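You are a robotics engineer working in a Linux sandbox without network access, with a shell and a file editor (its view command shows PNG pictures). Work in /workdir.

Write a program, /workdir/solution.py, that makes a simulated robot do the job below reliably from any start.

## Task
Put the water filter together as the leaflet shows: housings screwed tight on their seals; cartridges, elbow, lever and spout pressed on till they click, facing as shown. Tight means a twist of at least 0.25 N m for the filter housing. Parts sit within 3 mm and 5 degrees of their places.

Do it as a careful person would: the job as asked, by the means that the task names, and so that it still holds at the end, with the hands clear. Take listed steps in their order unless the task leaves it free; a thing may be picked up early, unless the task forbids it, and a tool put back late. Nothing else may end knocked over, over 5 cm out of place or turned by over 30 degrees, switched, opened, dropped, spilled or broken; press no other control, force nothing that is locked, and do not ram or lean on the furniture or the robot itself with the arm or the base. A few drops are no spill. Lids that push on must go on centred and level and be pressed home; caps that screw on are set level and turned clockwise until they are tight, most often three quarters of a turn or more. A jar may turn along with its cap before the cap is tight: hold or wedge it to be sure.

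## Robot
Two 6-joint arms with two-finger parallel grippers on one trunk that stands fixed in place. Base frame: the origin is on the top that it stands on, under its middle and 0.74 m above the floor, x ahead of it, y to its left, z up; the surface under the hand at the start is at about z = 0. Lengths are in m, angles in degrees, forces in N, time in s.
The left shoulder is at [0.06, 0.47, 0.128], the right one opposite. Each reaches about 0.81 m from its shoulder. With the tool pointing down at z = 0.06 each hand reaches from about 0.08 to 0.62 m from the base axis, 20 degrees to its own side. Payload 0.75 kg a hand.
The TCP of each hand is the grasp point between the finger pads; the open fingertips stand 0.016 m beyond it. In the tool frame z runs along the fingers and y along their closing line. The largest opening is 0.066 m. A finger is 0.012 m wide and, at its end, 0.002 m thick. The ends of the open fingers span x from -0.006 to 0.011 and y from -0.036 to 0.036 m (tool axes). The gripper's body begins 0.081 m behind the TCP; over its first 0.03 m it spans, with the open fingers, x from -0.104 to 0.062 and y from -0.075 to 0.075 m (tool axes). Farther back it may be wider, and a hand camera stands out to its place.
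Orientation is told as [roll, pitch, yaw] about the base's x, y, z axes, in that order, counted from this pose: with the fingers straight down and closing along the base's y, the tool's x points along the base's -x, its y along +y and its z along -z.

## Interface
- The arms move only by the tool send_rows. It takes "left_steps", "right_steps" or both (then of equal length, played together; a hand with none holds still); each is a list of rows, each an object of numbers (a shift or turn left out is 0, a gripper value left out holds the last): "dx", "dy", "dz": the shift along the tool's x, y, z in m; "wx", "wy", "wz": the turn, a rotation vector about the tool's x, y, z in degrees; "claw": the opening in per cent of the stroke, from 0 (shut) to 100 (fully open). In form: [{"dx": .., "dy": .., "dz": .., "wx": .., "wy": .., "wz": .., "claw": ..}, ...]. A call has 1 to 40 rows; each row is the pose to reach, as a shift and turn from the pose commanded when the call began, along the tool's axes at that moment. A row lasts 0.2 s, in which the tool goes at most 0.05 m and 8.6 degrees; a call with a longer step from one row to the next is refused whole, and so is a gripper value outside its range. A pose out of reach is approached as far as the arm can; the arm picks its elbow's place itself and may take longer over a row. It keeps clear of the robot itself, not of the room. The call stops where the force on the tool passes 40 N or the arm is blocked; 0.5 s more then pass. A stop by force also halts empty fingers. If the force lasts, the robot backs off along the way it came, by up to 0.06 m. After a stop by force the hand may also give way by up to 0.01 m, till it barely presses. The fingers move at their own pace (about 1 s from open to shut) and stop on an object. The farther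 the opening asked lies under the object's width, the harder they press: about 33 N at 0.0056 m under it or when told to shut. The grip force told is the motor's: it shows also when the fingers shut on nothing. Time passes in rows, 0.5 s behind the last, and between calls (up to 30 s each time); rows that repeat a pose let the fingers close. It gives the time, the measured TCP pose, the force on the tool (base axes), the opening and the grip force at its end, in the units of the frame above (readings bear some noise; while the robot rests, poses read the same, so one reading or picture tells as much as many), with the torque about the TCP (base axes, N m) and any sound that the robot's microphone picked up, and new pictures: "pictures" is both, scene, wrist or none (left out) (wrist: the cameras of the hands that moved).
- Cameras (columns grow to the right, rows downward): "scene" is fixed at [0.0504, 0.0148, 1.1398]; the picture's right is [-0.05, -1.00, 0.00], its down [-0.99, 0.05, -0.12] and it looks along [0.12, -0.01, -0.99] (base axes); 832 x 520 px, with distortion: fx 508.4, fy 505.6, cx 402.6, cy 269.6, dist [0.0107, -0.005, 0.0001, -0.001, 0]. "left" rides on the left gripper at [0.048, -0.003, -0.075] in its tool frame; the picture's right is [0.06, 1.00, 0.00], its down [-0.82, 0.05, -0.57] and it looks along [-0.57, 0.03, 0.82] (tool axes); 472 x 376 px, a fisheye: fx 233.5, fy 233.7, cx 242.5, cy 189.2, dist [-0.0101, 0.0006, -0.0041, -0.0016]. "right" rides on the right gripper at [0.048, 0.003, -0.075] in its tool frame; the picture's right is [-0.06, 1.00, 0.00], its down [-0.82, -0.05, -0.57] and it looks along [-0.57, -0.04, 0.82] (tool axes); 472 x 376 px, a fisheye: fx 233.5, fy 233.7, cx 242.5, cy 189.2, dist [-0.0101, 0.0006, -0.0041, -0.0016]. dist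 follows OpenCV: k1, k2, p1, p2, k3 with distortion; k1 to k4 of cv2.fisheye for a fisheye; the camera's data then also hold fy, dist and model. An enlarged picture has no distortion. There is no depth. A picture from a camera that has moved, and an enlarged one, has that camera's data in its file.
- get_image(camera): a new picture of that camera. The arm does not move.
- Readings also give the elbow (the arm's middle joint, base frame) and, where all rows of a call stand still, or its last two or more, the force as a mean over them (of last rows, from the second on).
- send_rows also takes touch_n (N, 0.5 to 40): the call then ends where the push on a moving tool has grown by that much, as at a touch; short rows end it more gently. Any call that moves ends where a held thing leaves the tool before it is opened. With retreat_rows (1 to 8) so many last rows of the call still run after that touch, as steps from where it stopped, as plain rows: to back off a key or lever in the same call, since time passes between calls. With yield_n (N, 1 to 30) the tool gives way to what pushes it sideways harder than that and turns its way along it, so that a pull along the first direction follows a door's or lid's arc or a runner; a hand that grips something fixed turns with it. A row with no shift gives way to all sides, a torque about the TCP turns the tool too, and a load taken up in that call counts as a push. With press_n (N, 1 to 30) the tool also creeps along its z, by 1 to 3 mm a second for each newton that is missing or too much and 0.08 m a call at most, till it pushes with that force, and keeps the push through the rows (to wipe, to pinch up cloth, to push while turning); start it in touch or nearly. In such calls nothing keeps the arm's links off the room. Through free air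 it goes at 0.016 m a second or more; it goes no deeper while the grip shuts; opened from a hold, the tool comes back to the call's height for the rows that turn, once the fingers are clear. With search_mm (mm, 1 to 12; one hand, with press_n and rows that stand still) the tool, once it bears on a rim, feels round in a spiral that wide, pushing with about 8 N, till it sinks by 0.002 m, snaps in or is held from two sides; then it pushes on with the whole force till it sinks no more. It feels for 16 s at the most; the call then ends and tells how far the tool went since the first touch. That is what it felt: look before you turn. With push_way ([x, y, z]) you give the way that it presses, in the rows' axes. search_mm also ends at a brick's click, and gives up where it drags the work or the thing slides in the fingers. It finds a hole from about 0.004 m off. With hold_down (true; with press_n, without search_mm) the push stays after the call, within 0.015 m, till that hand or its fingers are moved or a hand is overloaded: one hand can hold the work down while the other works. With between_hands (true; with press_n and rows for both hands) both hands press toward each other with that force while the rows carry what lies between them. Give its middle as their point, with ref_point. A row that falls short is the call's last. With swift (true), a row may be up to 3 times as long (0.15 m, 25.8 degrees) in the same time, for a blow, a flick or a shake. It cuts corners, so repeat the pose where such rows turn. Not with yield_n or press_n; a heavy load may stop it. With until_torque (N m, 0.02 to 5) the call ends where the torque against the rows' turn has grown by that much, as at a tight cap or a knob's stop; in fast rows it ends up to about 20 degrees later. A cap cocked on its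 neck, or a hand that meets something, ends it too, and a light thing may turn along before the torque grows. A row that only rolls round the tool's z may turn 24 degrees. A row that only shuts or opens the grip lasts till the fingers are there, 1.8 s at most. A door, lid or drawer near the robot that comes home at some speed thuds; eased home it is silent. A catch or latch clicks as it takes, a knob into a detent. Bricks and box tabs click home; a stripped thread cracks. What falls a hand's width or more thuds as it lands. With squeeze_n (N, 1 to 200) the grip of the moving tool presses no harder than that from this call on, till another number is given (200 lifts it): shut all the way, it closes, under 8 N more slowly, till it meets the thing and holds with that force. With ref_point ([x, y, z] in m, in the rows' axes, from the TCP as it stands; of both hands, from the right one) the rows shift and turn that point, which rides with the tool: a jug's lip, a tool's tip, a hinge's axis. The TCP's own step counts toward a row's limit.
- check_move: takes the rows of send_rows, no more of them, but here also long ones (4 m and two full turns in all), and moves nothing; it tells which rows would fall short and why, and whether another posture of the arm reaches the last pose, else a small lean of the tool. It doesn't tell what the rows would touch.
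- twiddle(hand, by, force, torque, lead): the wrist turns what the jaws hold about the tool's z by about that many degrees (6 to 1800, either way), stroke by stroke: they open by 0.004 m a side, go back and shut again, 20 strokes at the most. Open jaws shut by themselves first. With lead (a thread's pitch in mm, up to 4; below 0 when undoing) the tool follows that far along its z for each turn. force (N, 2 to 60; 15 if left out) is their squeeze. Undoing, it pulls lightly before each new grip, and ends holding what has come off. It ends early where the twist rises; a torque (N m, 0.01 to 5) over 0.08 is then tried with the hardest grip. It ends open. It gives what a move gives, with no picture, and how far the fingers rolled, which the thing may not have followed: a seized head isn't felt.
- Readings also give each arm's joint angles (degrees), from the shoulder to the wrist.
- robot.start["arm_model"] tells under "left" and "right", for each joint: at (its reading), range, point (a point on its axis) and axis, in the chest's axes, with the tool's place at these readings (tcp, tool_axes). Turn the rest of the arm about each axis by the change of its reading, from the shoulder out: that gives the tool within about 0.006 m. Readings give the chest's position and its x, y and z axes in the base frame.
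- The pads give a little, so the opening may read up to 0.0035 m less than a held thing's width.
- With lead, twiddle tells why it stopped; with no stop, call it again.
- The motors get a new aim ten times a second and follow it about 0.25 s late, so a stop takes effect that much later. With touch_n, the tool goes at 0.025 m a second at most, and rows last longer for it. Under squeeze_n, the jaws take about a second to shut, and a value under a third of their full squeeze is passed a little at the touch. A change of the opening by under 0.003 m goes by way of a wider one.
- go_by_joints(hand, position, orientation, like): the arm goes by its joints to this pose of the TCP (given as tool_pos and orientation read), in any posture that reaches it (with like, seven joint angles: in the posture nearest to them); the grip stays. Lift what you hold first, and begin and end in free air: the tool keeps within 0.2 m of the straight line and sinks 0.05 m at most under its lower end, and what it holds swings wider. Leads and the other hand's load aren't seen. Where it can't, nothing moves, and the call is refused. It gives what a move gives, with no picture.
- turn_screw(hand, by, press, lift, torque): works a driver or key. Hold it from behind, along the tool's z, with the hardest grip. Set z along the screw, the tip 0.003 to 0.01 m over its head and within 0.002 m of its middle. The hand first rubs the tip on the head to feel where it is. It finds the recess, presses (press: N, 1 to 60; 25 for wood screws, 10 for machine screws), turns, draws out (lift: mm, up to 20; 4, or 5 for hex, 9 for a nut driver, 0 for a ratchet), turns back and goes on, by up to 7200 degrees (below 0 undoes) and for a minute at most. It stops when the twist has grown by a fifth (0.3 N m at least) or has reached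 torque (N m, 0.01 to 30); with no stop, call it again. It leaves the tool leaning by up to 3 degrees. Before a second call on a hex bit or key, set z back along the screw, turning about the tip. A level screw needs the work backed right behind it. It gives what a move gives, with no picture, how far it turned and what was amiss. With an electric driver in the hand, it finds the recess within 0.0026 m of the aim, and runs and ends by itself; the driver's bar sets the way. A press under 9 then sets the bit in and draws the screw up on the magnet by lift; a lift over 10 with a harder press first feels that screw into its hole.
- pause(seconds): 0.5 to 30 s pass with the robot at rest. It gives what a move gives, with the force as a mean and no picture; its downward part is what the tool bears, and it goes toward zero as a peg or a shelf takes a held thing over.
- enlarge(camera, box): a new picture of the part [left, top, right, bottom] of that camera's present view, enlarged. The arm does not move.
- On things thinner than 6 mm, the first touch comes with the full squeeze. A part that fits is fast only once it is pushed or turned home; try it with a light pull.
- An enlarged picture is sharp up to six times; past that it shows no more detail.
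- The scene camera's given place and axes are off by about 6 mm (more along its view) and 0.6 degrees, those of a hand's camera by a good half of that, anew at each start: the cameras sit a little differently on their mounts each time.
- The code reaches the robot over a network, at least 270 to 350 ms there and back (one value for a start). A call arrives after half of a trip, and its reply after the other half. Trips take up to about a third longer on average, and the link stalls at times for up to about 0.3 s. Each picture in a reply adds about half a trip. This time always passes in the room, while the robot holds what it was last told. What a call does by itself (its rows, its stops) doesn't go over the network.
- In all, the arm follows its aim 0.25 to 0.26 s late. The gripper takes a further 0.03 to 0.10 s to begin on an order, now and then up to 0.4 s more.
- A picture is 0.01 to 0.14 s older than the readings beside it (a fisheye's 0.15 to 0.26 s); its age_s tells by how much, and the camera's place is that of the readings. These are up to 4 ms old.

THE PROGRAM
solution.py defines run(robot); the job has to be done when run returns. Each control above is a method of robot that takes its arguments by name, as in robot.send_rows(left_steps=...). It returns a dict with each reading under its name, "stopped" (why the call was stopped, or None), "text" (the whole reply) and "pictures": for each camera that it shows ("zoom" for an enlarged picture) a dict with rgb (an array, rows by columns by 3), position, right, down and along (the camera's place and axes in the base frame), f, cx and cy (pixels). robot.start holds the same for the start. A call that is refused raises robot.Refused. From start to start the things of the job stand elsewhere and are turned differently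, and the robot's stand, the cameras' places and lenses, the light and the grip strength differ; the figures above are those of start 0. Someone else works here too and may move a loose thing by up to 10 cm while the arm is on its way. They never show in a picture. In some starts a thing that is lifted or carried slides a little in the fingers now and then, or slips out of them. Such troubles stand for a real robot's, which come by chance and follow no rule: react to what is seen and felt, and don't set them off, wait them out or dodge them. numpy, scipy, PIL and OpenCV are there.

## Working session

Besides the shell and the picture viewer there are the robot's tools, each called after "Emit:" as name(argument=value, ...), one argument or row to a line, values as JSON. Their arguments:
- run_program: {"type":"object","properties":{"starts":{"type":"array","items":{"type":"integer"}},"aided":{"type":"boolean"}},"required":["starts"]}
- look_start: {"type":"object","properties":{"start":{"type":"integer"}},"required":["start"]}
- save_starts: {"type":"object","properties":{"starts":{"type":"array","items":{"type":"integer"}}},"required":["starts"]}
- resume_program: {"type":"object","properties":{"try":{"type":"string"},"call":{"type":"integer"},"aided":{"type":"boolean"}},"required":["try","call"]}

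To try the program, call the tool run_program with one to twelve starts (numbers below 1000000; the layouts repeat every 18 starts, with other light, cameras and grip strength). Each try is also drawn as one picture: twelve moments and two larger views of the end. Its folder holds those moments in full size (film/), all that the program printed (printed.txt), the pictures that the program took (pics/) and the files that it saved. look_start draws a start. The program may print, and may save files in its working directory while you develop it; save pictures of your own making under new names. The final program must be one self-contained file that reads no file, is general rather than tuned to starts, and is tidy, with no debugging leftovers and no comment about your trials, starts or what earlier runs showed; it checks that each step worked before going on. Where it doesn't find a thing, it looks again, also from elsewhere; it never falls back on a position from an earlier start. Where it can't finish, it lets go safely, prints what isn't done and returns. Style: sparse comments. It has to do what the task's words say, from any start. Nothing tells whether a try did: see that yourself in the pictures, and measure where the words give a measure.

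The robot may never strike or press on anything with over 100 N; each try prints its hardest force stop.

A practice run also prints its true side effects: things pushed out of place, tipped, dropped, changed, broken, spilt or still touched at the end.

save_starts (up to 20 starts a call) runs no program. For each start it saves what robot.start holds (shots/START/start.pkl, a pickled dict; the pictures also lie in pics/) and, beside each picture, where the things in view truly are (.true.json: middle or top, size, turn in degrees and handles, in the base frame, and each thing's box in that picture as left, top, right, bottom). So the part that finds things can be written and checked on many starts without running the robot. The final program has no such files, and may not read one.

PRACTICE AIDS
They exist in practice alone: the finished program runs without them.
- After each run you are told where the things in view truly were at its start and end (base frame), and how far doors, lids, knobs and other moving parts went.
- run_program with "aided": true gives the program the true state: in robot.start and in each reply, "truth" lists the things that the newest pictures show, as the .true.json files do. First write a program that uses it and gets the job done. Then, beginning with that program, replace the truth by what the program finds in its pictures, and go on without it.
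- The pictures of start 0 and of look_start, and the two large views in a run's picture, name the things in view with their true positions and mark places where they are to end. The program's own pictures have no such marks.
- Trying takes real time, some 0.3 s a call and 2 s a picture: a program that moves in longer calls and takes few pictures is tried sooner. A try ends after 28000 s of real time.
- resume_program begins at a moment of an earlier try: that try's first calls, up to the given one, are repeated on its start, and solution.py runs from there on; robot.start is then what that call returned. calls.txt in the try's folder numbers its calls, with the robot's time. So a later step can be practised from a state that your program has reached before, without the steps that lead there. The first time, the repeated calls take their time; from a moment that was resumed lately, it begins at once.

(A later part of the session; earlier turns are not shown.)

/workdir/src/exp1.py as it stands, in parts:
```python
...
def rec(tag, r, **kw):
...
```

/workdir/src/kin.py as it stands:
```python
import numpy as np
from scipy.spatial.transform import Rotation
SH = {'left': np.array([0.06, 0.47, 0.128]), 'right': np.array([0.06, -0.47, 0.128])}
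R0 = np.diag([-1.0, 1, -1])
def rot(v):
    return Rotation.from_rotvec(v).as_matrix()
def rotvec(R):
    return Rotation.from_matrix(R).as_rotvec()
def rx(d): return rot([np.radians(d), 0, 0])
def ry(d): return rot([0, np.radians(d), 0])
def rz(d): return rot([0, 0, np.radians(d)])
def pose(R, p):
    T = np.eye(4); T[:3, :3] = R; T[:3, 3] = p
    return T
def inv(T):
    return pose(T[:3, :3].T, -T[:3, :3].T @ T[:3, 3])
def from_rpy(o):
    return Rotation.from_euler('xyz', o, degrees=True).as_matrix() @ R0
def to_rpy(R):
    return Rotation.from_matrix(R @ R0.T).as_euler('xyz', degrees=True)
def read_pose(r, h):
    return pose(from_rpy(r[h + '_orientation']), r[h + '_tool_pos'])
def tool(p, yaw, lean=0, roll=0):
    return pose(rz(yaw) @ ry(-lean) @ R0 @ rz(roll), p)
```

Emit:
run_program(
  starts=[13,14,9],
  aided=true,
)

```text
start 13: the program ran to its end; ended at 166 s after 128 calls; force stops 0; side effects: none; picture: runs/004_start13/film.png
truly, at the start (base frame, m): water filter foot middle [0.335, 0.051, 0.03], turned -95.0 degrees; filter seal middle [0.27, 0.43, 0.015], turned 90.0 degrees; filter seal middle [0.27, 0.32, 0.015], turned 90.0 degrees; inlet elbow middle [0.482, 0.138, 0.008], turned -154.0 degrees; flow lever middle [0.206, 0.039, 0.012], turned 61.0 degrees; sediment cartridge middle [0.59, 0.338, 0.05], turned 112.0 degrees; carbon cartridge middle [0.319, 0.57, 0.05], turned -108.0 degrees; filter housing middle [0.329, -0.352, 0.076], turned -153.0 degrees; filter housing middle [0.156, -0.113, 0.072], turned 64.0 degrees; filter spout middle [0.421, -0.255, 0.088], turned -93.0 degrees; grey cartridge tray middle [0.345, 0.375, 0.01], turned -90.0 degrees; grey housing tray middle [0.357, -0.252, 0.01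], turned -93.0 degrees
truly, at the end (base frame, m): water filter foot middle [0.335, 0.051, 0.03], turned -95.0 degrees; filter seal middle [0.27, 0.43, 0.015], turned 90.0 degrees; filter seal middle [0.27, 0.32, 0.015], turned 90.0 degrees; inlet elbow middle [0.482, 0.138, 0.008], turned -154.0 degrees; flow lever middle [0.206, 0.039, 0.012], turned 61.0 degrees; sediment cartridge middle [0.59, 0.338, 0.05], turned 112.0 degrees; carbon cartridge middle [0.319, 0.57, 0.05], turned -108.0 degrees; filter housing middle [0.329, -0.352, 0.076], turned -153.0 degrees; filter housing middle [0.156, -0.113, 0.072], turned 64.0 degrees; filter spout middle [0.421, -0.255, 0.088], turned -93.0 degrees; grey cartridge tray middle [0.345, 0.375, 0.01], turned -90.0 degrees; grey housing tray middle [0.357, -0.252, 0.01], turned -93.0 degrees; filter leaflet middle [0.625, 0.059, 0.133], turned -90.0 degrees
2.1] 0.76
right 146.5 (0, -1, 0) [ 0.  -1.8  0.1] [62.1, 28.2, 0.0, 52.4, -0.1, 98.2, 0.0] [-5.9, -10.3, -4.9] 0.79
right 147.9 (0, -1, 0) [ 0.  -1.7  0. ] [61.9, 28.2, 0.0, 52.4, -0.1, 98.2, -0.2] [-4.3, -6.5, -2.8] 0.91
right 149.2 (0, -1, 0) [-0.2 -2.4  0.2] [61.7, 28.2, 0.0, 52.4, -0.1, 98.3, -0.4] [-4.1, -7.0, -2.3] 0.78
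right 150.5 (0, 0, 1) [0.2 0.  1.1] [61.7, 28.2, 0.0, 52.6, -0.1, 98.1, -0.4] [3.3, 7.1, 6.4] 1.55
right 151.7 (0, 0, 1) [-0.3 -0.   3.1] [61.7, 28.2, 0.0, 53.2, -0.1, 97.6, -0.4] [2.7, 6.3, 5.5] 0.8
right 153.0 (0, 0, 1) [-0.1 -0.2  1.8] [61.7, 28.2, 0.0, 53.5, -0.1, 97.3, -0.4] [3.2, 7.1, 6.2] 0.74
right 154.3 (0, 0, 1) [-0.1 -0.   3.7] [61.6, 28.2, 0.0, 54.2, -0.1, 96.7, -0.4] [4.0, 9.6, 5.9] 0.78
right 155.6 (0, 0, 1) [ 0.1 -0.1  1.4] [61.6, 28.2, 0.0, 54.5, -0.1, 96.4, -0.4] [4.1, 8.0, 6.5] 0.98
right 156.9 (0, 0, -1) [ 0.1 -0.   0.2] [61.6, 28.2, 0.0, 54.6, -0.1, 96.4, -0.5] [-2.2, -2.0, -1.1] 0.76
right 158.1 (0, 0, -1) [ 0.8 -0.1 -0.2] [61.6, 28.3, 0.0, 54.5, -0.1, 96.7, -0.5] [-8.1, -13.1, -7.4] 0.72
right 159.4 (0, 0, -1) [ 0.2 -0.  -3.4] [61.6, 28.3, 0.0, 53.8, -0.1, 97.3, -0.5] [-7.6, -13.7, -7.8] 1.57
right 160.6 (0, 0, -1) [-0.1 -0.1 -1.8] [61.6, 28.3, 0.0, 53.4, -0.1, 97.6, -0.5] [-5.2, -10.8, -7.1] 0.78
right 161.9 (0, 0, -1) [-0.3 -0.  -3.4] [61.6, 28.3, 0.0, 52.7, -0.1, 98.1, -0.5] [-8.4, -15.1, -8.8] 0.86
right 163.2 (0, 0, -1) [ 0.4  0.1 -1.8] [61.6, 28.3, 0.0, 52.3, -0.1, 98.5, -0.5] [-8.2, -15.5, -7.7] 0.83
right 164.6 (0, 0, -1) [-0.2 -0.2 -3.6] [61.6, 28.4, 0.0, 51.6, -0.1, 99.0, -0.5] [-8.9, -16.4, -9.7] 0.84
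right 165.8 (0, 0, -1) [ 0.4  0.2 -1. ] [61.6, 28.4, 0.0, 51.4, -0.1, 99.4, -0.5] [-8.1, -15.1, -8.4] 0.86
t: 165.8
left_tool_pos: [0.301, 0.4698, 0.2957]
left_orientation: [0.0, 0.8, -0.1]
left_wrist_force: [1.3, 1.0, 0.1]
left_wrist_torque: [-0.01, 0.02, 0.02]
left_gripper_width: 0.0662
left_grasp_force: 0.1
left_joint angles: [0.0, -20.4, 0.0, 97.8, 0.0, 103.5, -0.1]
left_elbow: [0.0115, 0.4692, 0.4285]
right_tool_pos: [0.2949, -0.0361, 0.2172]
right_orientation: [-0.1, -0.9, 62.0]
right_wrist_force: [-8.1, -15.1, -8.4]
right_wrist_torque: [0.31, -0.16, -0.01]
right_gripper_width: 0.0661
right_grasp_force: 0.1
right_joint angles: [61.6, 28.4, 0.0, 51.4, -0.1, 99.4, -0.5]
right_elbow: [0.1542, -0.3001, 0.3669]
right joints allow a turn about the tool's z of: [170.0, -170.0]
chest position: [-0.0002, -0.0001, 0.128]
chest axes: [[1.0, 0.0, 0.0], [0.0, 1.0, 0.0], [0.0, 0.0, 1.0]] Tue Dec 22 03:07:15 2026

start 14: the program ran to its end; ended at 163 s after 128 calls; force stops 0; side effects: none; picture: runs/004_start14/film.png
truly, at the start (base frame, m): water filter foot middle [0.228, 0.029, 0.03], turned -75.0 degrees; filter seal middle [0.289, 0.412, 0.015], turned 94.0 degrees; filter seal middle [0.297, 0.303, 0.015], turned 94.0 degrees; inlet elbow middle [0.469, 0.103, 0.008], turned 166.0 degrees; flow lever middle [0.188, -0.304, 0.012], turned -2.0 degrees; sediment cartridge middle [0.418, 0.376, 0.054], turned 26.0 degrees; carbon cartridge middle [0.425, 0.026, 0.05], turned 14.0 degrees; filter housing middle [0.151, -0.186, 0.072], turned -15.0 degrees; filter housing middle [0.425, -0.104, 0.072], turned -83.0 degrees; filter spout middle [0.421, -0.318, 0.088], turned -88.0 degrees; grey housing tray middle [0.357, -0.32, 0.01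], turned -88.0 degrees; filter leaflet middle [0.625, 0.01, 0.133], turned -90.0 degrees; grey cartridge tray middle [0.368, 0.363, 0.01], turned -86.0 degrees
truly, at the end (base frame, m): water filter foot middle [0.228, 0.029, 0.03], turned -75.0 degrees; filter seal middle [0.289, 0.412, 0.015], turned 94.0 degrees; filter seal middle [0.297, 0.303, 0.015], turned 94.0 degrees; inlet elbow middle [0.469, 0.103, 0.008], turned 166.0 degrees; flow lever middle [0.188, -0.304, 0.012], turned -2.0 degrees; sediment cartridge middle [0.418, 0.376, 0.054], turned 26.0 degrees; carbon cartridge middle [0.425, 0.026, 0.05], turned 14.0 degrees; filter housing middle [0.151, -0.186, 0.072], turned -15.0 degrees; filter housing middle [0.425, -0.104, 0.072], turned -83.0 degrees; filter spout middle [0.421, -0.318, 0.088], turned -88.0 degrees; grey cartridge tray middle [0.368, 0.363, 0.01], turned -86.0 degrees; grey housing tray middle [0.357, -0.32, 0.01], turned -88.0 degrees; filter leaflet middle [0.625, 0.01, 0.133], turned -90.0 degrees
3.3, 0.6] 0.74
right 143.5 (0, -1, 0) [-0.2 -1.8  0.3] [71.4, 15.0, 0.0, 72.7, -0.1, 93.1, 0.0] [-2.6, -7.3, -2.6] 0.78
right 144.7 (0, -1, 0) [-0.1 -2.4 -0.3] [71.0, 15.0, 0.0, 72.7, -0.1, 93.1, -0.4] [-2.6, -3.2, -2.2] 0.75
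right 146.0 (0, -1, 0) [ 0.  -1.8  0.3] [70.8, 15.0, 0.0, 72.7, -0.1, 93.2, -0.6] [-1.2, -1.2, 0.8] 1.52
right 147.2 (0, 0, 1) [-0.  -0.1  0.2] [70.8, 15.0, 0.0, 72.7, -0.1, 93.1, -0.6] [-0.6, 1.2, 3.4] 0.81
right 148.4 (0, 0, 1) [-0.9 -0.7  1.4] [70.7, 15.0, 0.0, 73.0, -0.1, 92.6, -0.7] [0.9, 3.4, 4.8] 0.69
right 149.7 (0, 0, 1) [0.5 0.3 2.8] [70.7, 15.1, 0.0, 73.5, -0.1, 92.2, -0.7] [0.8, 4.9, 5.6] 0.82
right 151.0 (0, 0, 1) [0.2 0.  3.4] [70.7, 15.1, 0.0, 74.1, -0.1, 91.7, -0.7] [2.0, 5.2, 5.7] 0.76
right 152.4 (0, 0, 1) [ 0.2 -0.3  2.2] [70.7, 15.1, 0.0, 74.5, -0.1, 91.3, -0.7] [2.8, 4.6, 4.1] 0.84
right 153.6 (0, 0, -1) [ 0.1 -0.   0.2] [70.7, 15.1, 0.0, 74.6, -0.1, 91.3, -0.7] [-0.5, -1.0, 0.0] 0.85
right 154.8 (0, 0, -1) [ 0.4  0.2 -0.3] [70.7, 15.1, 0.0, 74.5, -0.1, 91.6, -0.7] [-3.9, -10.1, -6.0] 1.47
right 156.1 (0, 0, -1) [ 0.5  0.1 -1.9] [70.7, 15.1, 0.0, 74.2, -0.1, 92.0, -0.7] [-3.3, -9.7, -7.5] 0.74
right 157.3 (0, 0, -1) [-0.5 -0.  -2.6] [70.7, 15.1, 0.0, 73.6, -0.1, 92.4, -0.7] [-3.7, -8.8, -6.0] 0.77
right 158.6 (0, 0, -1) [ 0.2 -0.1 -2.4] [70.7, 15.1, 0.0, 73.1, -0.1, 93.0, -0.7] [-2.8, -10.1, -7.6] 0.83
right 159.9 (0, 0, -1) [ 0.1 -0.2 -1.5] [70.7, 15.1, 0.0, 72.9, -0.1, 93.2, -0.7] [-4.1, -10.6, -7.2] 0.86
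right 161.1 (0, 0, -1) [ 0.1 -0.  -2.1] [70.7, 15.1, 0.0, 72.4, -0.1, 93.6, -0.7] [-3.6, -10.3, -6.5] 0.82
right 162.3 (0, 0, -1) [-0.1  0.1 -2. ] [70.7, 15.1, 0.0, 72.0, -0.1, 94.0, -0.7] [-3.9, -11.0, -5.6] 0.79
t: 162.3
left_tool_pos: [0.3008, 0.4698, 0.2967]
left_orientation: [0.0, 0.9, -0.1]
left_wrist_force: [1.6, 0.5, -0.2]
left_wrist_torque: [-0.02, -0.01, -0.05]
left_gripper_width: 0.0661
left_grasp_force: 0.1
left_joint angles: [0.1, -20.4, 0.0, 97.6, 0.0, 103.7, -0.1]
left_elbow: [0.0094, 0.4701, 0.4319]
right_tool_pos: [0.2031, -0.0628, 0.2171]
right_orientation: [-0.1, 1.1, 71.3]
right_wrist_force: [-3.9, -11.0, -5.6]
right_wrist_torque: [0.33, -0.11, -0.04]
right_gripper_width: 0.0662
right_grasp_force: 0.0
right_joint angles: [70.7, 15.1, 0.0, 72.0, -0.1, 94.0, -0.7]
right_elbow: [0.1077, -0.3405, 0.4025]
right joints allow a turn about the tool's z of: [170.0, -170.0]
chest position: [-0.0, -0.0001, 0.1279]
chest axes: [[1.0, 0.0, 0.0], [0.0, 1.0, 0.0], [0.0, 0.0, 1.0]] Tue Dec 22 03:07:14 2026

start 9: the program ran to its end; ended at 164 s after 128 calls; force stops 0; side effects: none; picture: runs/004_start9/film.png
truly, at the start (base frame, m): water filter foot middle [0.244, 0.02, 0.03], turned 110.0 degrees; filter seal middle [0.194, 0.366, 0.015], turned 96.0 degrees; filter seal middle [0.206, 0.257, 0.015], turned 96.0 degrees; inlet elbow middle [0.279, 0.199, 0.016], turned 60.0 degrees; flow lever middle [0.332, -0.212, 0.016], turned -25.0 degrees; sediment cartridge middle [0.37, 0.426, 0.054], turned 176.0 degrees; carbon cartridge middle [0.274, 0.378, 0.054], turned -177.0 degrees; filter housing middle [0.52, -0.268, 0.072], turned 177.0 degrees; filter housing middle [0.301, -0.406, 0.076], turned 45.0 degrees; filter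 spout middle [0.333, -0.309, 0.088], turned -91.0 degrees; filter leaflet middle [0.558, 0.011, 0.133], turned -94.0 degrees; grey cartridge tray middle [0.275, 0.319, 0.01], turned -84.0 degrees; grey housing tray middle [0.268, -0.308, 0.01], turned -91.0 degrees
truly, at the end (base frame, m): water filter foot middle [0.244, 0.02, 0.03], turned 110.0 degrees; filter seal middle [0.194, 0.366, 0.015], turned 96.0 degrees; filter seal middle [0.206, 0.257, 0.015], turned 96.0 degrees; inlet elbow middle [0.279, 0.199, 0.016], turned 60.0 degrees; flow lever middle [0.332, -0.212, 0.016], turned -25.0 degrees; sediment cartridge middle [0.37, 0.426, 0.054], turned 176.0 degrees; carbon cartridge middle [0.274, 0.378, 0.054], turned -177.0 degrees; filter housing middle [0.52, -0.268, 0.072], turned 177.0 degrees; filter housing middle [0.301, -0.406, 0.076], turned 45.0 degrees; filter spout middle [0.333, -0.309, 0.088], turned -91.0 degrees; grey housing tray middle [0.268, -0.308, 0.01], turned -91.0 degrees; grey cartridge tray middle [0.275, 0.319, 0.01], turned -84.0 degrees; filter leaflet middle [0.558, 0.011, 0.133], turned -94.0 degrees
[-0.2, 3.2, 3.8] 0.82
right 144.9 (0, -1, 0) [-0.2 -2.2  0.1] [69.5, 14.4, 0.0, 73.7, -0.1, 92.8, 0.0] [-0.8, -0.6, 0.7] 0.82
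right 146.2 (0, -1, 0) [ 0.2 -2.4 -0.1] [69.2, 14.4, 0.0, 73.7, -0.1, 92.8, -0.3] [-2.8, -3.0, -0.4] 0.76
right 147.4 (0, -1, 0) [-0.1 -2.7  0.3] [68.8, 14.4, 0.0, 73.7, -0.1, 92.8, -0.6] [-2.0, -0.9, 1.1] 1.59
right 148.7 (0, 0, 1) [-0.5 -0.1  0.2] [68.8, 14.4, 0.0, 73.7, -0.1, 92.7, -0.6] [1.2, 3.0, 4.4] 0.8
right 150.0 (0, 0, 1) [-0.2 -0.   1.6] [68.8, 14.4, 0.0, 74.0, -0.1, 92.3, -0.6] [1.1, 3.0, 5.2] 0.75
right 151.2 (0, 0, 1) [-0.2 -0.   1.7] [68.8, 14.5, 0.0, 74.3, -0.1, 91.9, -0.6] [1.4, 3.1, 4.9] 0.76
right 152.5 (0, 0, 1) [ 0.7 -0.1  3.3] [68.8, 14.5, 0.0, 74.9, -0.1, 91.5, -0.6] [2.0, 5.0, 4.4] 0.98
right 153.8 (0, 0, 1) [-0.3  0.2  1.7] [68.8, 14.5, 0.0, 75.3, -0.1, 91.1, -0.6] [0.7, 5.2, 5.9] 0.74
right 155.1 (0, 0, -1) [-0.  -0.1  0.2] [68.8, 14.5, 0.0, 75.3, -0.1, 91.1, -0.7] [-2.0, -3.9, -2.3] 0.73
right 156.5 (0, 0, -1) [ 0.5 -0.3 -0.4] [68.7, 14.5, 0.0, 75.2, -0.1, 91.4, -0.7] [-4.4, -9.9, -6.4] 1.62
right 157.8 (0, 0, -1) [ 0.3  0.  -2.2] [68.7, 14.5, 0.0, 74.7, -0.1, 91.9, -0.7] [-4.2, -9.6, -6.3] 0.84
right 159.1 (0, 0, -1) [ 0.1 -0.2 -1.6] [68.7, 14.5, 0.0, 74.4, -0.1, 92.2, -0.7] [-4.2, -9.2, -5.6] 0.87
right 160.3 (0, 0, -1) [-0.   0.  -2.6] [68.7, 14.5, 0.0, 74.0, -0.1, 92.7, -0.7] [-3.4, -8.6, -6.4] 0.87
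right 161.6 (0, 0, -1) [ 0.3 -0.2 -0.9] [68.7, 14.5, 0.0, 73.7, -0.1, 92.9, -0.7] [-4.6, -9.4, -6.1] 0.78
right 162.9 (0, 0, -1) [-0.1  0.2 -2.6] [68.7, 14.5, 0.0, 73.2, -0.1, 93.3, -0.7] [-3.8, -9.5, -5.8] 0.85
right 164.1 (0, 0, -1) [-0.2  0.1 -1.8] [68.7, 14.5, 0.0, 72.9, -0.1, 93.6, -0.7] [-4.5, -10.0, -6.9] 0.97
t: 164.1
left_tool_pos: [0.3008, 0.47, 0.2961]
left_orientation: [0.1, 0.7, 0.0]
left_wrist_force: [1.4, -0.7, 1.3]
left_wrist_torque: [0.0, -0.02, -0.03]
left_gripper_width: 0.066
left_grasp_force: 0.1
left_joint angles: [0.0, -20.5, 0.0, 97.8, -0.1, 103.5, 0.0]
left_elbow: [0.0124, 0.4702, 0.4323]
right_tool_pos: [0.2161, -0.0703, 0.2173]
right_orientation: [-0.1, 1.0, 69.3]
right_wrist_force: [-4.5, -10.0, -6.9]
right_wrist_torque: [0.32, -0.13, -0.02]
right_gripper_width: 0.0659
right_grasp_force: 0.0
right_joint angles: [68.7, 14.5, 0.0, 72.9, -0.1, 93.6, -0.7]
right_elbow: [0.1069, -0.3451, 0.4024]
right joints allow a turn about the tool's z of: [170.0, -170.0]
chest position: [0.0, -0.0001, 0.1279]
chest axes: [[1.0, 0.0, 0.0], [0.0, 1.0, 0.0], [0.0, 0.0, 1.0]] Tue Dec 22 03:07:16 2026
```

```bash
cd /workdir; ls runs; python3 -c "
import json,pickle
for i in [0,18,36,1,19,13,31]:
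    d=pickle.load(open(f'shots/{i}/start.pkl','rb'))
    print(i,d['pictures']['scene']['position'],d['left_tool_pos'],d['right_tool_pos'],[ (t['centre'],t['yaw']) for t in json.load(open(f'shots/{i}/pics/000_scene.true.json'))['things'][:5:2]])
"
```

```text
002_start13
004_start13
004_start14
004_start9
0 [0.0504 0.0148 1.1398] [0.3168, 0.1583, 0.226] [0.278, -0.0826, 0.2773] [([0.301, 0.024, 0.03], 94.0), ([0.267, 0.302, 0.015], 92.0), ([0.161, -0.283, 0.013], 96.0)]
18 [-0.0609 -0.4732  0.917 ] [0.3113, 0.1704, 0.2664] [0.3337, -0.119, 0.2245] [([0.301, 0.024, 0.03], 94.0), ([0.267, 0.302, 0.015], 92.0), ([0.161, -0.283, 0.013], 96.0)]
36 [-0.1541 -0.318   0.9742] [0.2986, 0.1911, 0.2613] [0.3352, -0.1151, 0.2523] [([0.301, 0.024, 0.03], 94.0), ([0.267, 0.302, 0.015], 92.0), ([0.161, -0.282, 0.013], 96.0)]
1 [-0.346  -0.4416  0.628 ] [0.2772, 0.314, 0.3346] [0.3519, -0.0412, 0.2237] [([0.358, 0.08, 0.03], -48.0), ([0.27, 0.37, 0.015], 90.0), ([0.155, 0.003, 0.012], 38.0)]
19 [-0.2302 -0.5429  1.1735] [0.3932, 0.4249, 0.2865] [0.3515, -0.0436, 0.224] [([0.358, 0.08, 0.03], -48.0), ([0.27, 0.37, 0.015], 90.0), ([0.155, 0.003, 0.012], 38.0)]
13 [-0.3055 -0.5253  0.7518] [0.2981, 0.4191, 0.2876] [0.3961, -0.4709, 0.2047] [([0.335, 0.051, 0.03], -95.0), ([0.27, 0.32, 0.015], 90.0), ([0.206, 0.039, 0.012], 61.0)]
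31 [ 0.0054 -0.5365  0.9453] [0.3437, 0.4551, 0.2621] [0.3958, -0.4707, 0.2045] [([0.335, 0.051, 0.03], -95.0), ([0.27, 0.32, 0.015], 90.0), ([0.206, 0.039, 0.012], 61.0)]
```

```bash
cd /workdir/runs/004_start13; sed -n 1,2p printed.txt; grep -A1 -E "None \[" printed.txt | grep -v '^--' | cut -c1-170 | head -34; grep -E "^left .*\((1|-1), 0, 0\)" printed.txt | cut -c1-130; python3 -c "
import pickle,cv2,numpy as np
L=pickle.load(open('log.pkl','rb'))
z=[l for l in L if l['tag']=='zoom']; p=[l for l in L if l['tag']=='pic']
print(z[0]['pics'], z[0].keys(), p[0].keys()); print(p[0]['pics'])
ims=[cv2.imread(p[i]['pics']['left']['file']) for i in (0,1,4)]; zs=[cv2.imread(z[i]['pics']['zoom']['file']) for i in (0,1,4)]
print(zs[0].shape)
cv2.imwrite('/workdir/tmp/a.png',np.vstack([np.hstack(ims),np.hstack([cv2.resize(q,(472,376)) for q in zs])]))
"
```

```text
/workdir/runs/004_start13 2 Tue Dec 22 03:04:47 2026

left 3.2 None [-1.4  3.9 -5.6] [1.1 0.6 0.5] [56.6, 8.1, 0.0, 82.4, -0.1, 90.7, 0.4] [-6.9, 10.3, -4.4] [0.25, 0.26, 0.02]
   wall 1.76 1.32
left 7.6 None [-0.1  1.4 -5.3] [0.8 0.4 0.2] [56.7, 8.4, 0.0, 81.9, -0.2, 90.6, -59.8] [-3.3, 4.8, -0.5] [0.12, 0.18, 0.06]
   wall 2.46 1.2
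left 13.5 None [-0.5  0.9 -5.8] [ 0.8  0.4 -0.2] [56.7, 8.5, 0.0, 81.9, 0.0, 90.6, 59.8] [0.0, -0.4, 1.6] [0.21, 0.22, -0.01]
   wall 1.99 1.1
left 17.7 None [  2.6  -3.6 -10.3] [1.3 0.7 0.3] [56.7, 0.4, 0.0, 87.4, -0.1, 93.8, 0.2] [5.8, -7.7, 1.4] [-0.32, -0.11, -0.02]
   wall 1.38 1.13
left 20.8 None [-0.5  0.2 -4.3] [ 0.6  0.4 -0.1] [56.8, 12.4, 0.0, 72.9, 0.0, 115.4, -0.1] [-8.2, 11.4, -7.7] [-0.31, -0.21, 0.02]
   wall 1.3 1.1
left 24.2 None [  1.1  -1.8 -14. ] [ 2.   1.3 -0.1] [56.7, 7.3, 0.0, 85.4, 0.1, 79.7, -0.2] [7.1, -12.3, 5.4] [0.34, 0.17, -0.01]
   wall 2.09 1.17
left 27.5 None [  1.2  -1.6 -13. ] [1.9 1.3 0.1] [60.8, 1.7, 0.0, 93.0, -8.5, 75.3, 35.4] [6.5, -10.5, 4.7] [0.21, 0.2, 0.01]
   wall 1.27 1.05
left 30.9 None [-1.7  0.8 -6. ] [ 0.8  0.4 -0.1] [56.9, 8.4, 0.0, 82.0, -0.1, 90.5, 0.1] [-7.0, 9.2, -6.5] [-0.24, -0.25, 0.03]
   wall 1.62 1.01
right 86.9 None [ 0.1 -3.2 -6.3] [-1.   0.7 -0.3] [62.0, 28.4, 0.0, 52.1, 0.1, 100.8, 0.0] [-5.3, -10.5, -4.2] [-0.32, 0.09, -0.03]
   wall 1.39 1.13
right 91.3 None [-0.1 -0.9 -6.7] [-0.8  0.5  0.2] [62.1, 28.7, 0.0, 51.7, 0.1, 100.7, 59.7] [-4.8, -10.0, -4.4] [-0.07, -0.01, -0.01]
   wall 1.96 1.03
right 97.3 None [ 1.  -0.7 -7.6] [-1.   0.2 -0.4] [62.1, 28.7, 0.0, 51.8, -0.3, 100.5, -59.7] [0.1, 0.4, 1.5] [-0.02, 0.08, -0.03]
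   wall 1.94 1.05
right 101.5 None [  3.4   4.6 -17.7] [-2.   0.9  0.2] [62.2, 19.3, 0.0, 63.0, -0.2, 100.0, -0.4] [8.9, 15.9, 4.3] [0.28, -0.16, 0.06]
   wall 1.28 1.16
right 104.4 None [-0.8 -1.4 -7.1] [ 1.  -0.6 -0. ] [62.2, 33.3, 0.0, 40.0, -0.1, 125.5, 0.0] [-10.7, -19.8, -10.9] [0.31, -0.18, 0.0]
   wall 1.95 1.36
right 107.9 None [  0.8   1.7 -22. ] [-0.7  0.4 -0.1] [62.2, 24.7, 0.0, 61.5, 0.0, 84.6, 0.0] [9.6, 18.6, 6.5] [-0.28, 0.23, 0.03]
   wall 1.32 1.12
right 111.2 None [  0.8   1.7 -20.2] [-0.4  0.4  0.1] [58.8, 17.9, 0.0, 72.4, 8.5, 77.8, -34.4] [10.3, 14.3, 5.4] [-0.21, 0.23, 0.06]
   wall 1.59 1.03
right 114.6 None [-0.3 -2.3 -6.7] [ 0.9 -0.6 -0.1] [62.1, 26.2, 0.0, 55.7, -0.1, 97.0, 0.0] [-8.2, -14.6, -8.1] [0.3, -0.12, 0.03]
   wall 1.37 1.2
left 33.3 (1, 0, 0) [-0.2  0.3 -0.3] [56.9, 8.4, 0.0, 81.9, -0.1, 90.5, 0.1] [-1.0, 1.2, -0.9] 0.81
left 34.5 (1, 0, 0) [0.7 0.1 1. ] [56.8, 8.4, 0.0, 82.1, -0.1, 90.5, 0.1] [3.8, -7.6, 4.7] 0.77
left 35.8 (1, 0, 0) [2.  0.  2.6] [56.8, 8.4, 0.0, 82.7, -0.1, 90.5, 0.1] [5.9, -9.7, 4.5] 0.68
left 37.1 (1, 0, 0) [1.3 0.2 2.3] [56.8, 8.4, 0.0, 83.2, -0.1, 90.5, 0.1] [7.5, -11.8, 4.2] 0.71
left 38.4 (1, 0, 0) [1.8 0.3 1.8] [56.8, 8.2, 0.0, 83.7, -0.1, 90.3, 0.0] [7.7, -12.3, 5.0] 1.57
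left 39.8 (-1, 0, 0) [ 0.2  0.1 -0.1] [56.8, 8.2, 0.0, 83.7, -0.1, 90.3, 0.0] [2.8, -5.6, 1.4] 0.85
left 41.1 (-1, 0, 0) [-0.1  0.  -0.3] [56.8, 8.2, 0.0, 83.7, -0.1, 90.3, 0.0] [-3.4, 4.1, -5.8] 0.78
left 42.3 (-1, 0, 0) [-1.5 -0.1 -2.6] [56.8, 8.2, 0.0, 83.3, 0.0, 90.3, 0.0] [-5.2, 7.5, -5.8] 0.83
left 43.7 (-1, 0, 0) [-1.8 -0.2 -2.9] [56.8, 8.2, 0.0, 82.7, 0.0, 90.4, 0.0] [-6.0, 8.8, -7.0] 1.6
left 45.0 (-1, 0, 0) [-0.9  0.1 -2.3] [56.8, 8.2, 0.0, 82.3, 0.0, 90.5, 0.0] [-7.0, 10.3, -6.8] 0.81
left 46.4 (-1, 0, 0) [-2.6 -0.  -0.5] [56.8, 8.6, 0.0, 81.6, 0.0, 90.7, 0.0] [-7.8, 11.4, -7.4] 0.77
left 47.7 (-1, 0, 0) [-2.3 -0.   0.8] [56.8, 9.1, 0.0, 81.0, 0.0, 90.7, 0.0] [-8.3, 10.6, -7.5] 0.8
left 48.9 (-1, 0, 0) [-2.6  0.1 -0.3] [56.8, 9.6, 0.0, 80.3, 0.0, 91.0, 0.0] [-7.3, 10.7, -6.7] 1.53
{'zoom': {'position': array([0.2502, 0.1757, 0.2888]), 'right': array([0.7962, 0.605 , 0.0016]), 'down': array([ 0.5009, -0.6606,  0.5593]), 'along': array([ 0.3394, -0.4445, -0.829 ]), 'f': 283.2, 'cx': 255.4, 'cy': 410.8, 'age_s': 0.22, 'file': 'p004_zoom.png'}} dict_keys(['stopped', 'text', '1.21 times; it has an f, cx and cy of its own', 'truth', 'pics', 'tag', 'wall', 'hand']) dict_keys(['stopped', 'text', 'taken', 'truth', 'pics', 'tag', 'wall', 'hand'])
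{'left': {'position': array([0.2502, 0.1758, 0.2887]), 'right': array([0.7961, 0.6051, 0.0016]), 'down': array([ 0.5012, -0.6608,  0.5587]), 'along': array([ 0.3392, -0.444 , -0.8293]), 'f': 233.5, 'cx': 242.5, 'cy': 189.2, 'fy': 233.7, 'dist': array([-0.0101,  0.0006, -0.0041, -0.0016]), 'model': 'fisheye', 'age_s': 0.211, 'file': 'p003_left.png'}}
(472, 472, 3)
```

View /workdir/tmp/a.png

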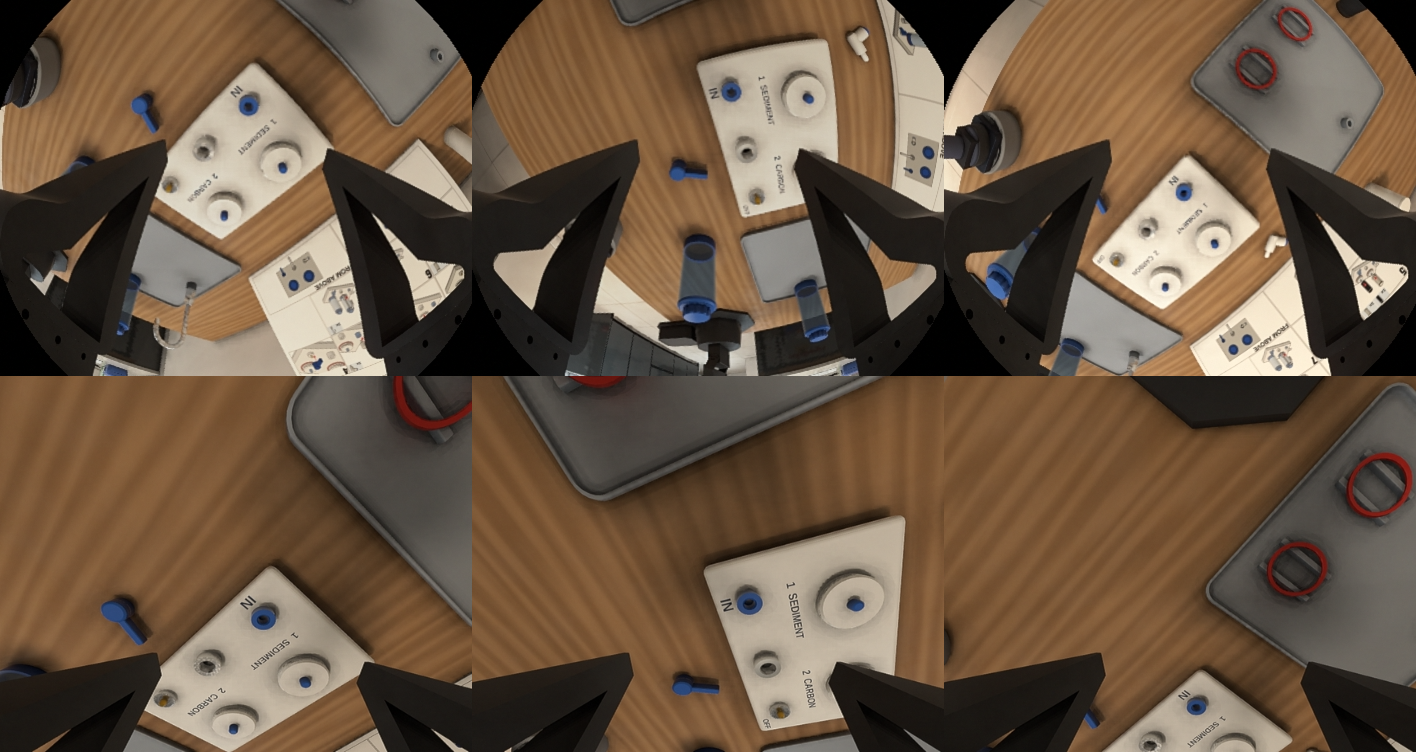

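```bash
cd /workdir; sed -n '1,/^def run/p' src/exp1.py | head -n -1 > src/rec.py; cat > src/exp2.py <<'EOF'
def run(robot):
    rec('start', robot.start)
    for h, sg in (('left', 1), ('right', -1)):
        P = tool([0.22, sg * 0.62, 0.33], sg * 45)
        r = rec('park', robot.go_by_joints(hand=h, position=list(P[:3, 3]), orientation=list(to_rpy(P[:3, :3]))), cmd=P, hand=h)
    r = rec('scene', robot.get_image(camera='scene'))
    for t in r['truth']:
        l, u, rr, b = t['box']
        m = 0.15 * max(rr - l, b - u) + 6
        try:
            rec('zoom', robot.enlarge(camera='scene', box=[max(0, l - m), max(0, u - m), min(831, rr + m), min(519, b + m)]), thing=t)
        except robot.Refused as e:
            print(e)
EOF
cat src/kin.py src/rec.py src/exp2.py > solution.py
```

```text
(no output)
```

Emit:
run_program(
  starts=[12,9,17],
  aided=true,
)

```text
start 12: the program crashed; ended at 6 s after 3 calls; force stops 1, the hardest at 40 N; side effects: none; picture: runs/005_start12/film.png
truly, at the start (base frame, m): water filter foot middle [0.283, -0.063, 0.03], turned -96.0 degrees; filter seal middle [0.243, 0.302, 0.015], turned 93.0 degrees; filter seal middle [0.249, 0.192, 0.015], turned 93.0 degrees; inlet elbow middle [0.63, 0.236, 0.008], turned -80.0 degrees; flow lever middle [0.311, -0.326, 0.016], turned 108.0 degrees; sediment cartridge middle [0.394, 0.323, 0.054], turned -136.0 degrees; carbon cartridge middle [0.539, 0.161, 0.05], turned 94.0 degrees; filter housing middle [0.467, -0.08, 0.072], turned 13.0 degrees; filter housing middle [0.435, -0.213, 0.072], turned -168.0 degrees; filter spout middle [0.41, -0.405, 0.088], turned -90.0 degrees; grey cartridge tray middle [0.321, 0.251, 0.01], turned -87.0 degrees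; filter leaflet middle [0.617, -0.143, 0.133], turned -91.0 degrees; grey housing tray middle [0.345, -0.405, 0.01], turned -90.0 degrees
truly, at the end (base frame, m): water filter foot middle [0.283, -0.063, 0.03], turned -96.0 degrees; filter seal middle [0.243, 0.302, 0.015], turned 93.0 degrees; filter seal middle [0.249, 0.192, 0.015], turned 93.0 degrees; inlet elbow middle [0.63, 0.236, 0.008], turned -80.0 degrees; flow lever middle [0.311, -0.326, 0.016], turned 108.0 degrees; sediment cartridge middle [0.394, 0.323, 0.054], turned -136.0 degrees; carbon cartridge middle [0.539, 0.161, 0.05], turned 94.0 degrees; filter housing middle [0.467, -0.08, 0.072], turned 13.0 degrees; filter housing middle [0.435, -0.213, 0.072], turned -168.0 degrees; filter spout middle [0.41, -0.405, 0.088], turned -90.0 degrees; grey housing tray middle [0.345, -0.405, 0.01], turned -90.0 degrees; grey cartridge tray middle [0.321, 0.251, 0.01], turned -87.0 degrees
Traceback (most recent call last):
  File "solution.py", line 53, in run
    l, u, rr, b = t['box']
                  ~^^^^^^^
KeyError: 'box'

start 9: the program crashed; ended at 6 s after 3 calls; force stops 0; side effects: none; picture: runs/005_start9/film.png
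truly, at the start (base frame, m): water filter foot middle [0.244, 0.02, 0.03], turned 110.0 degrees; filter seal middle [0.194, 0.366, 0.015], turned 96.0 degrees; filter seal middle [0.206, 0.257, 0.015], turned 96.0 degrees; inlet elbow middle [0.279, 0.199, 0.016], turned 60.0 degrees; flow lever middle [0.332, -0.212, 0.016], turned -25.0 degrees; sediment cartridge middle [0.37, 0.426, 0.054], turned 176.0 degrees; carbon cartridge middle [0.274, 0.378, 0.054], turned -177.0 degrees; filter housing middle [0.52, -0.268, 0.072], turned 177.0 degrees; filter housing middle [0.301, -0.406, 0.076], turned 45.0 degrees; filter spout middle [0.333, -0.309, 0.088], turned -91.0 degrees; filter leaflet middle [0.558, 0.011, 0.133], turned -94.0 degrees; grey cartridge tray middle [0.275, 0.319, 0.01], turned -84.0 degrees; grey housing tray middle [0.268, -0.308, 0.01], turned -91.0 degrees
truly, at the end (base frame, m): water filter foot middle [0.244, 0.02, 0.03], turned 110.0 degrees; filter seal middle [0.194, 0.366, 0.015], turned 96.0 degrees; filter seal middle [0.206, 0.257, 0.015], turned 96.0 degrees; inlet elbow middle [0.279, 0.199, 0.016], turned 60.0 degrees; flow lever middle [0.332, -0.212, 0.016], turned -25.0 degrees; sediment cartridge middle [0.37, 0.426, 0.054], turned 176.0 degrees; carbon cartridge middle [0.274, 0.378, 0.054], turned -177.0 degrees; filter housing middle [0.52, -0.268, 0.072], turned 177.0 degrees; filter housing middle [0.301, -0.406, 0.076], turned 45.0 degrees; filter spout middle [0.333, -0.309, 0.088], turned -91.0 degrees; grey cartridge tray middle [0.275, 0.319, 0.01], turned -84.0 degrees
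Traceback (most recent call last):
  File "solution.py", line 53, in run
    l, u, rr, b = t['box']
                  ~^^^^^^^
KeyError: 'box'

start 17: the program crashed; ended at 6 s after 3 calls; force stops 1, the hardest at 40 N; side effects: none; picture: runs/005_start17/film.png
truly, at the start (base frame, m): water filter foot middle [0.199, -0.02, 0.03], turned -64.0 degrees; filter seal middle [0.22, 0.33, 0.015], turned 90.0 degrees; filter seal middle [0.22, 0.22, 0.015], turned 90.0 degrees; inlet elbow middle [0.148, 0.291, 0.012], turned -75.0 degrees; flow lever middle [0.403, -0.147, 0.012], turned -180.0 degrees; sediment cartridge middle [0.344, 0.448, 0.05], turned -140.0 degrees; carbon cartridge middle [0.418, -0.076, 0.05], turned -8.0 degrees; filter housing middle [0.405, 0.027, 0.072], turned 157.0 degrees; filter housing middle [0.231, -0.267, 0.076], turned -153.0 degrees; filter spout middle [0.35, -0.393, 0.088], turned -105.0 degrees; filter leaflet middle [0.565, -0.031, 0.133], turned -90.0 degrees; grey housing tray middle [0.288, -0.376, 0.01], turned -105.0 degrees; grey cartridge tray middle [0.295, 0.275, 0.01], turned -90.0 degrees
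truly, at the end (base frame, m): water filter foot middle [0.199, -0.02, 0.03], turned -64.0 degrees; filter seal middle [0.22, 0.33, 0.015], turned 90.0 degrees; filter seal middle [0.22, 0.22, 0.015], turned 90.0 degrees; inlet elbow middle [0.148, 0.291, 0.012], turned -75.0 degrees; flow lever middle [0.403, -0.147, 0.012], turned -180.0 degrees; sediment cartridge middle [0.344, 0.448, 0.05], turned -140.0 degrees; carbon cartridge middle [0.418, -0.076, 0.05], turned -8.0 degrees; filter housing middle [0.405, 0.027, 0.072], turned 157.0 degrees; filter housing middle [0.231, -0.267, 0.076], turned -153.0 degrees; filter spout middle [0.35, -0.393, 0.088], turned -105.0 degrees; grey housing tray middle [0.288, -0.376, 0.01], turned -105.0 degrees; grey cartridge tray middle [0.295, 0.275, 0.01], turned -90.0 degrees
Traceback (most recent call last):
  File "solution.py", line 53, in run
    l, u, rr, b = t['box']
                  ~^^^^^^^
KeyError: 'box'
```

```bash
cd /workdir; python3 -c "
import pickle
for s in (12,17,9):
    L=pickle.load(open(f'runs/005_start{s}/log.pkl','rb'))
    print(s,L[0]['left_tool_pos'],L[0]['right_tool_pos'])
    for l in L[1:3]:
        h=l['hand']; print('  ',l['t'],l['stopped'],l[h+'_tool_pos'],l[h+'_joint angles'],l[h+'_wrist_force'],[k for k in l if not k.startswith(('left_','right_','chest'))])
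print(L[3]['truth'][0])
"
```

```text
12 [0.3468, 0.0738, 0.2248] [0.3126, -0.167, 0.2825]
   2.5 stopped (left hand): the force on the tool passed its limit at 40 N (the readings are from after the stop); the commanded pose is now the measured one [0.3393, 0.5205, 0.3217] [-11.4, -10.7, 0.0, 83.7, 1.9, 108.7, 11.7] [-7.0, -2.1, -7.3] ['stopped', 'text', 't', 'stops so far', 'stopped (left hand)', 'truth', 'pics', 'tag', 'wall', 'cmd', 'hand']
   5.4 None [0.2239, -0.6234, 0.3257] [-43.1, -21.7, 0.0, 92.9, 0.1, 110.0, 1.7] [6.7, -5.2, 5.7] ['stopped', 'text', 't', 'stops so far', 'truth', 'pics', 'tag', 'wall', 'cmd', 'hand']
17 [0.3518, 0.043, 0.2236] [0.3676, -0.1991, 0.226]
   2.6 stopped (left hand): the force on the tool passed its limit at 40 N (the readings are from after the stop); the commanded pose is now the measured one [0.329, 0.5697, 0.3327] [-21.4, -9.5, 0.0, 80.4, 1.6, 110.8, 9.2] [-6.3, -2.4, -5.3] ['stopped', 'text', 't', 'head pan, tilt', 'stops so far', 'stopped (left hand)', 'truth', 'pics', 'tag', 'wall', 'cmd', 'hand']
   5.2 None [0.2246, -0.6228, 0.3258] [-42.8, -21.8, 0.0, 92.9, -0.1, 109.8, 1.8] [7.3, -5.8, 6.1] ['stopped', 'text', 't', 'head pan, tilt', 'stops so far', 'truth', 'pics', 'tag', 'wall', 'cmd', 'hand']
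9 [0.3118, 0.1684, 0.2628] [0.3354, -0.1141, 0.2253]
   2.7 None [0.2327, 0.6107, 0.3257] [-40.5, -22.0, 0.0, 93.2, 1.6, 110.1, -4.6] [19.1, -13.1, 5.7] ['stopped', 'text', 't', 'truth', 'pics', 'tag', 'wall', 'cmd', 'hand']
   5.7 None [0.2242, -0.6234, 0.3257] [-43.1, -21.8, 0.0, 93.0, 0.1, 109.7, 1.8] [6.1, -4.5, 5.7] ['stopped', 'text', 't', 'truth', 'pics', 'tag', 'wall', 'cmd', 'hand']
{'name': 'water filter foot', 'centre': [0.244, 0.02, 0.03], 'size': [0.22, 0.15, 0.06], 'yaw': 110.0, 'tilt': 0, 'foot_top_z': [0.0, 0.06]}
```

```bash
cd /workdir; python3 -c "
import cv2
im=cv2.imread('runs/005_start17/film.png'); cv2.imwrite('tmp/a.png',im[600:])
import pickle
L=pickle.load(open(f'runs/005_start17/log.pkl','rb')); print(L[1]['text'][-500:])"
```

```text
 [0.24, -0.18, 0.03]
right_gripper_width: 0.0661
right_grasp_force: 0.1
right_joint angles: [41.3, 10.3, 0.0, 77.2, 0.1, 93.2, 41.1]
right_elbow: [0.1456, -0.3975, 0.4101]
chest position: [0.0001, -0.0002, 0.1278]
chest axes: [[1.0, 0.0001, 0.0], [-0.0001, 1.0, 0.0], [0.0, 0.0, 1.0]]
head pan, tilt: [3.0, 54.4]
stops so far: 1, the hardest at 40 N
stopped (left hand): the force on the tool passed its limit at 40 N (the readings are from after the stop); the commanded pose is now the measured one
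```

View /workdir/tmp/a.png

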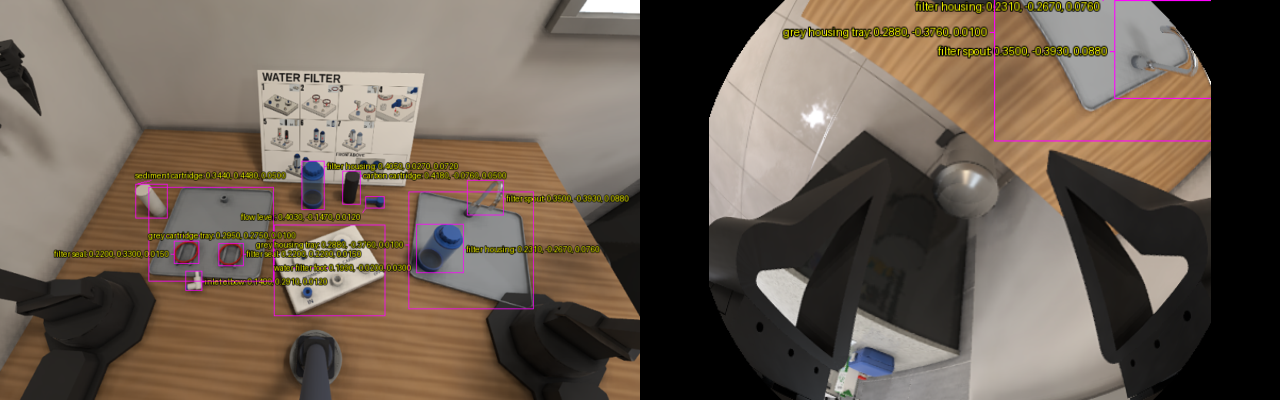

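```bash
cd /workdir; cat > src/cam.py <<'EOF'
import cv2
class View:
    def __init__(self, pic, T=None):
        self.rgb = pic.get('rgb')
        self.f, self.fy, self.c = pic['f'], pic.get('fy', pic['f']), np.array([pic['cx'], pic['cy']])
        self.model, self.k = pic.get('model'), np.array(pic.get('dist', []), float)
        U, _, V = np.linalg.svd(np.c_[pic['right'], pic['down'], pic['along']])
        self.told = pose(U @ V, pic['position'])
        self.T = self.told.copy() if T is None else T
    def pixels(self, c):
        x, y, z = c[..., 0], c[..., 1], c[..., 2]
        k = self.k
        if self.model == 'fisheye':
            r = np.hypot(x, y) + 1e-12
            a = np.minimum(np.arctan2(r, z), 1.45)
            s = a * (1 + a**2 * (k[0] + a**2 * (k[1] + a**2 * (k[2] + a**2 * k[3])))) / r
            x, y = x * s, y * s
        else:
            z = np.maximum(z, 1e-4)
            x, y = x / z, y / z
            if self.model:
                r2 = np.minimum(x * x + y * y, 3)
                s = 1 + r2 * (k[0] + r2 * (k[1] + r2 * k[4]))
                x, y = x * s + 2 * k[2] * x * y + k[3] * (r2 + 2 * x * x), y * s + k[2] * (r2 + 2 * y * y) + 2 * k[3] * x * y
        return np.stack([x * self.f, y * self.fy], -1) + self.c
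    def project(self, p):
        return self.pixels((np.asarray(p) - self.T[:3, 3]) @ self.T[:3, :3])
    def rays(self, uv):
        uv = np.asarray(uv, float)
        want = (uv - self.c) / [self.f, self.fy]
        def lift(m):
            if self.model != 'fisheye':
                return np.concatenate([m, np.ones_like(m[..., :1])], -1)
            a = np.linalg.norm(m, axis=-1, keepdims=True) + 1e-12
            return np.concatenate([m * np.sin(a) / a, np.cos(a)], -1)
        m = want
        for _ in range(5 if self.model else 0):
            m = m + (uv - self.pixels(lift(m))) / [self.f, self.fy]
        d = lift(m) @ self.T[:3, :3].T
        return d / np.linalg.norm(d, axis=-1, keepdims=True)
    def on_plane(self, uv, z):
        d = self.rays(uv)
        return self.T[:3, 3] + d * ((z - self.T[2, 3]) / np.minimum(d[..., 2], -1e-3))[..., None]
EOF
cat > dev.py <<'EOF'
import json, pickle, glob, sys, os
for f in os.environ.get('MODS', 'kin cam').split():
    exec(compile(open(f'/workdir/src/{f}.py').read(), f, 'exec'))
def shot(i): return pickle.load(open(f'/workdir/shots/{i}/start.pkl', 'rb'))
def truth(i):
    th = {}
    for c in ['scene', 'left', 'right']:
        for t in json.load(open(f'/workdir/shots/{i}/pics/000_{c}.true.json'))['things']:
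            th[(t['name'], tuple(t['centre']))] = t
    return list(th.values())
def load_pic(d, p):
    return dict(p, rgb=cv2.imread(d + '/' + p['file'])[..., ::-1].copy())
def grid(ims, n, size=None):
    if size: ims = [cv2.resize(i, size, interpolation=cv2.INTER_AREA) for i in ims]
    H = max(i.shape[0] for i in ims); W = max(i.shape[1] for i in ims)
    ims = [np.pad(i, ((0, H - i.shape[0]), (0, W - i.shape[1]), (0, 0))) for i in ims]
    while len(ims) % n: ims.append(np.zeros_like(ims[0]))
    return np.vstack([np.hstack(ims[k:k + n]) for k in range(0, len(ims), n)])
def save(im, n='a'): cv2.imwrite(f'/workdir/tmp/{n}.png', np.ascontiguousarray(im[..., ::-1]))
np.set_printoptions(precision=4, suppress=True, linewidth=170)
EOF
python3 -c "
from dev import *
ims=[]
for i in range(18):
    v=View(shot(i)['pictures']['scene'])
    X,Y=np.meshgrid(np.arange(0.95,-0.25,-0.005),np.arange(1.0,-1.0,-0.005),indexing='ij')
    uv=v.project(np.stack([X,Y,0*X],-1)).astype(np.float32)
    im=cv2.remap(v.rgb,uv[...,0],uv[...,1],cv2.INTER_LINEAR)
    for y in (0.6,0.7,0.8,-0.6,-0.7): im[:,int(round((1-y)/0.005))]=(0,255,0)
    for x in (0.7,0.8,0): im[int(round((0.95-x)/0.005))]=(0,255,0)
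    cv2.putText(im,str(i),(190,20),0,0.6,(255,0,0),2)
    ims.append(im)
save(grid(ims,4))
"
```

```text
(no output)
```

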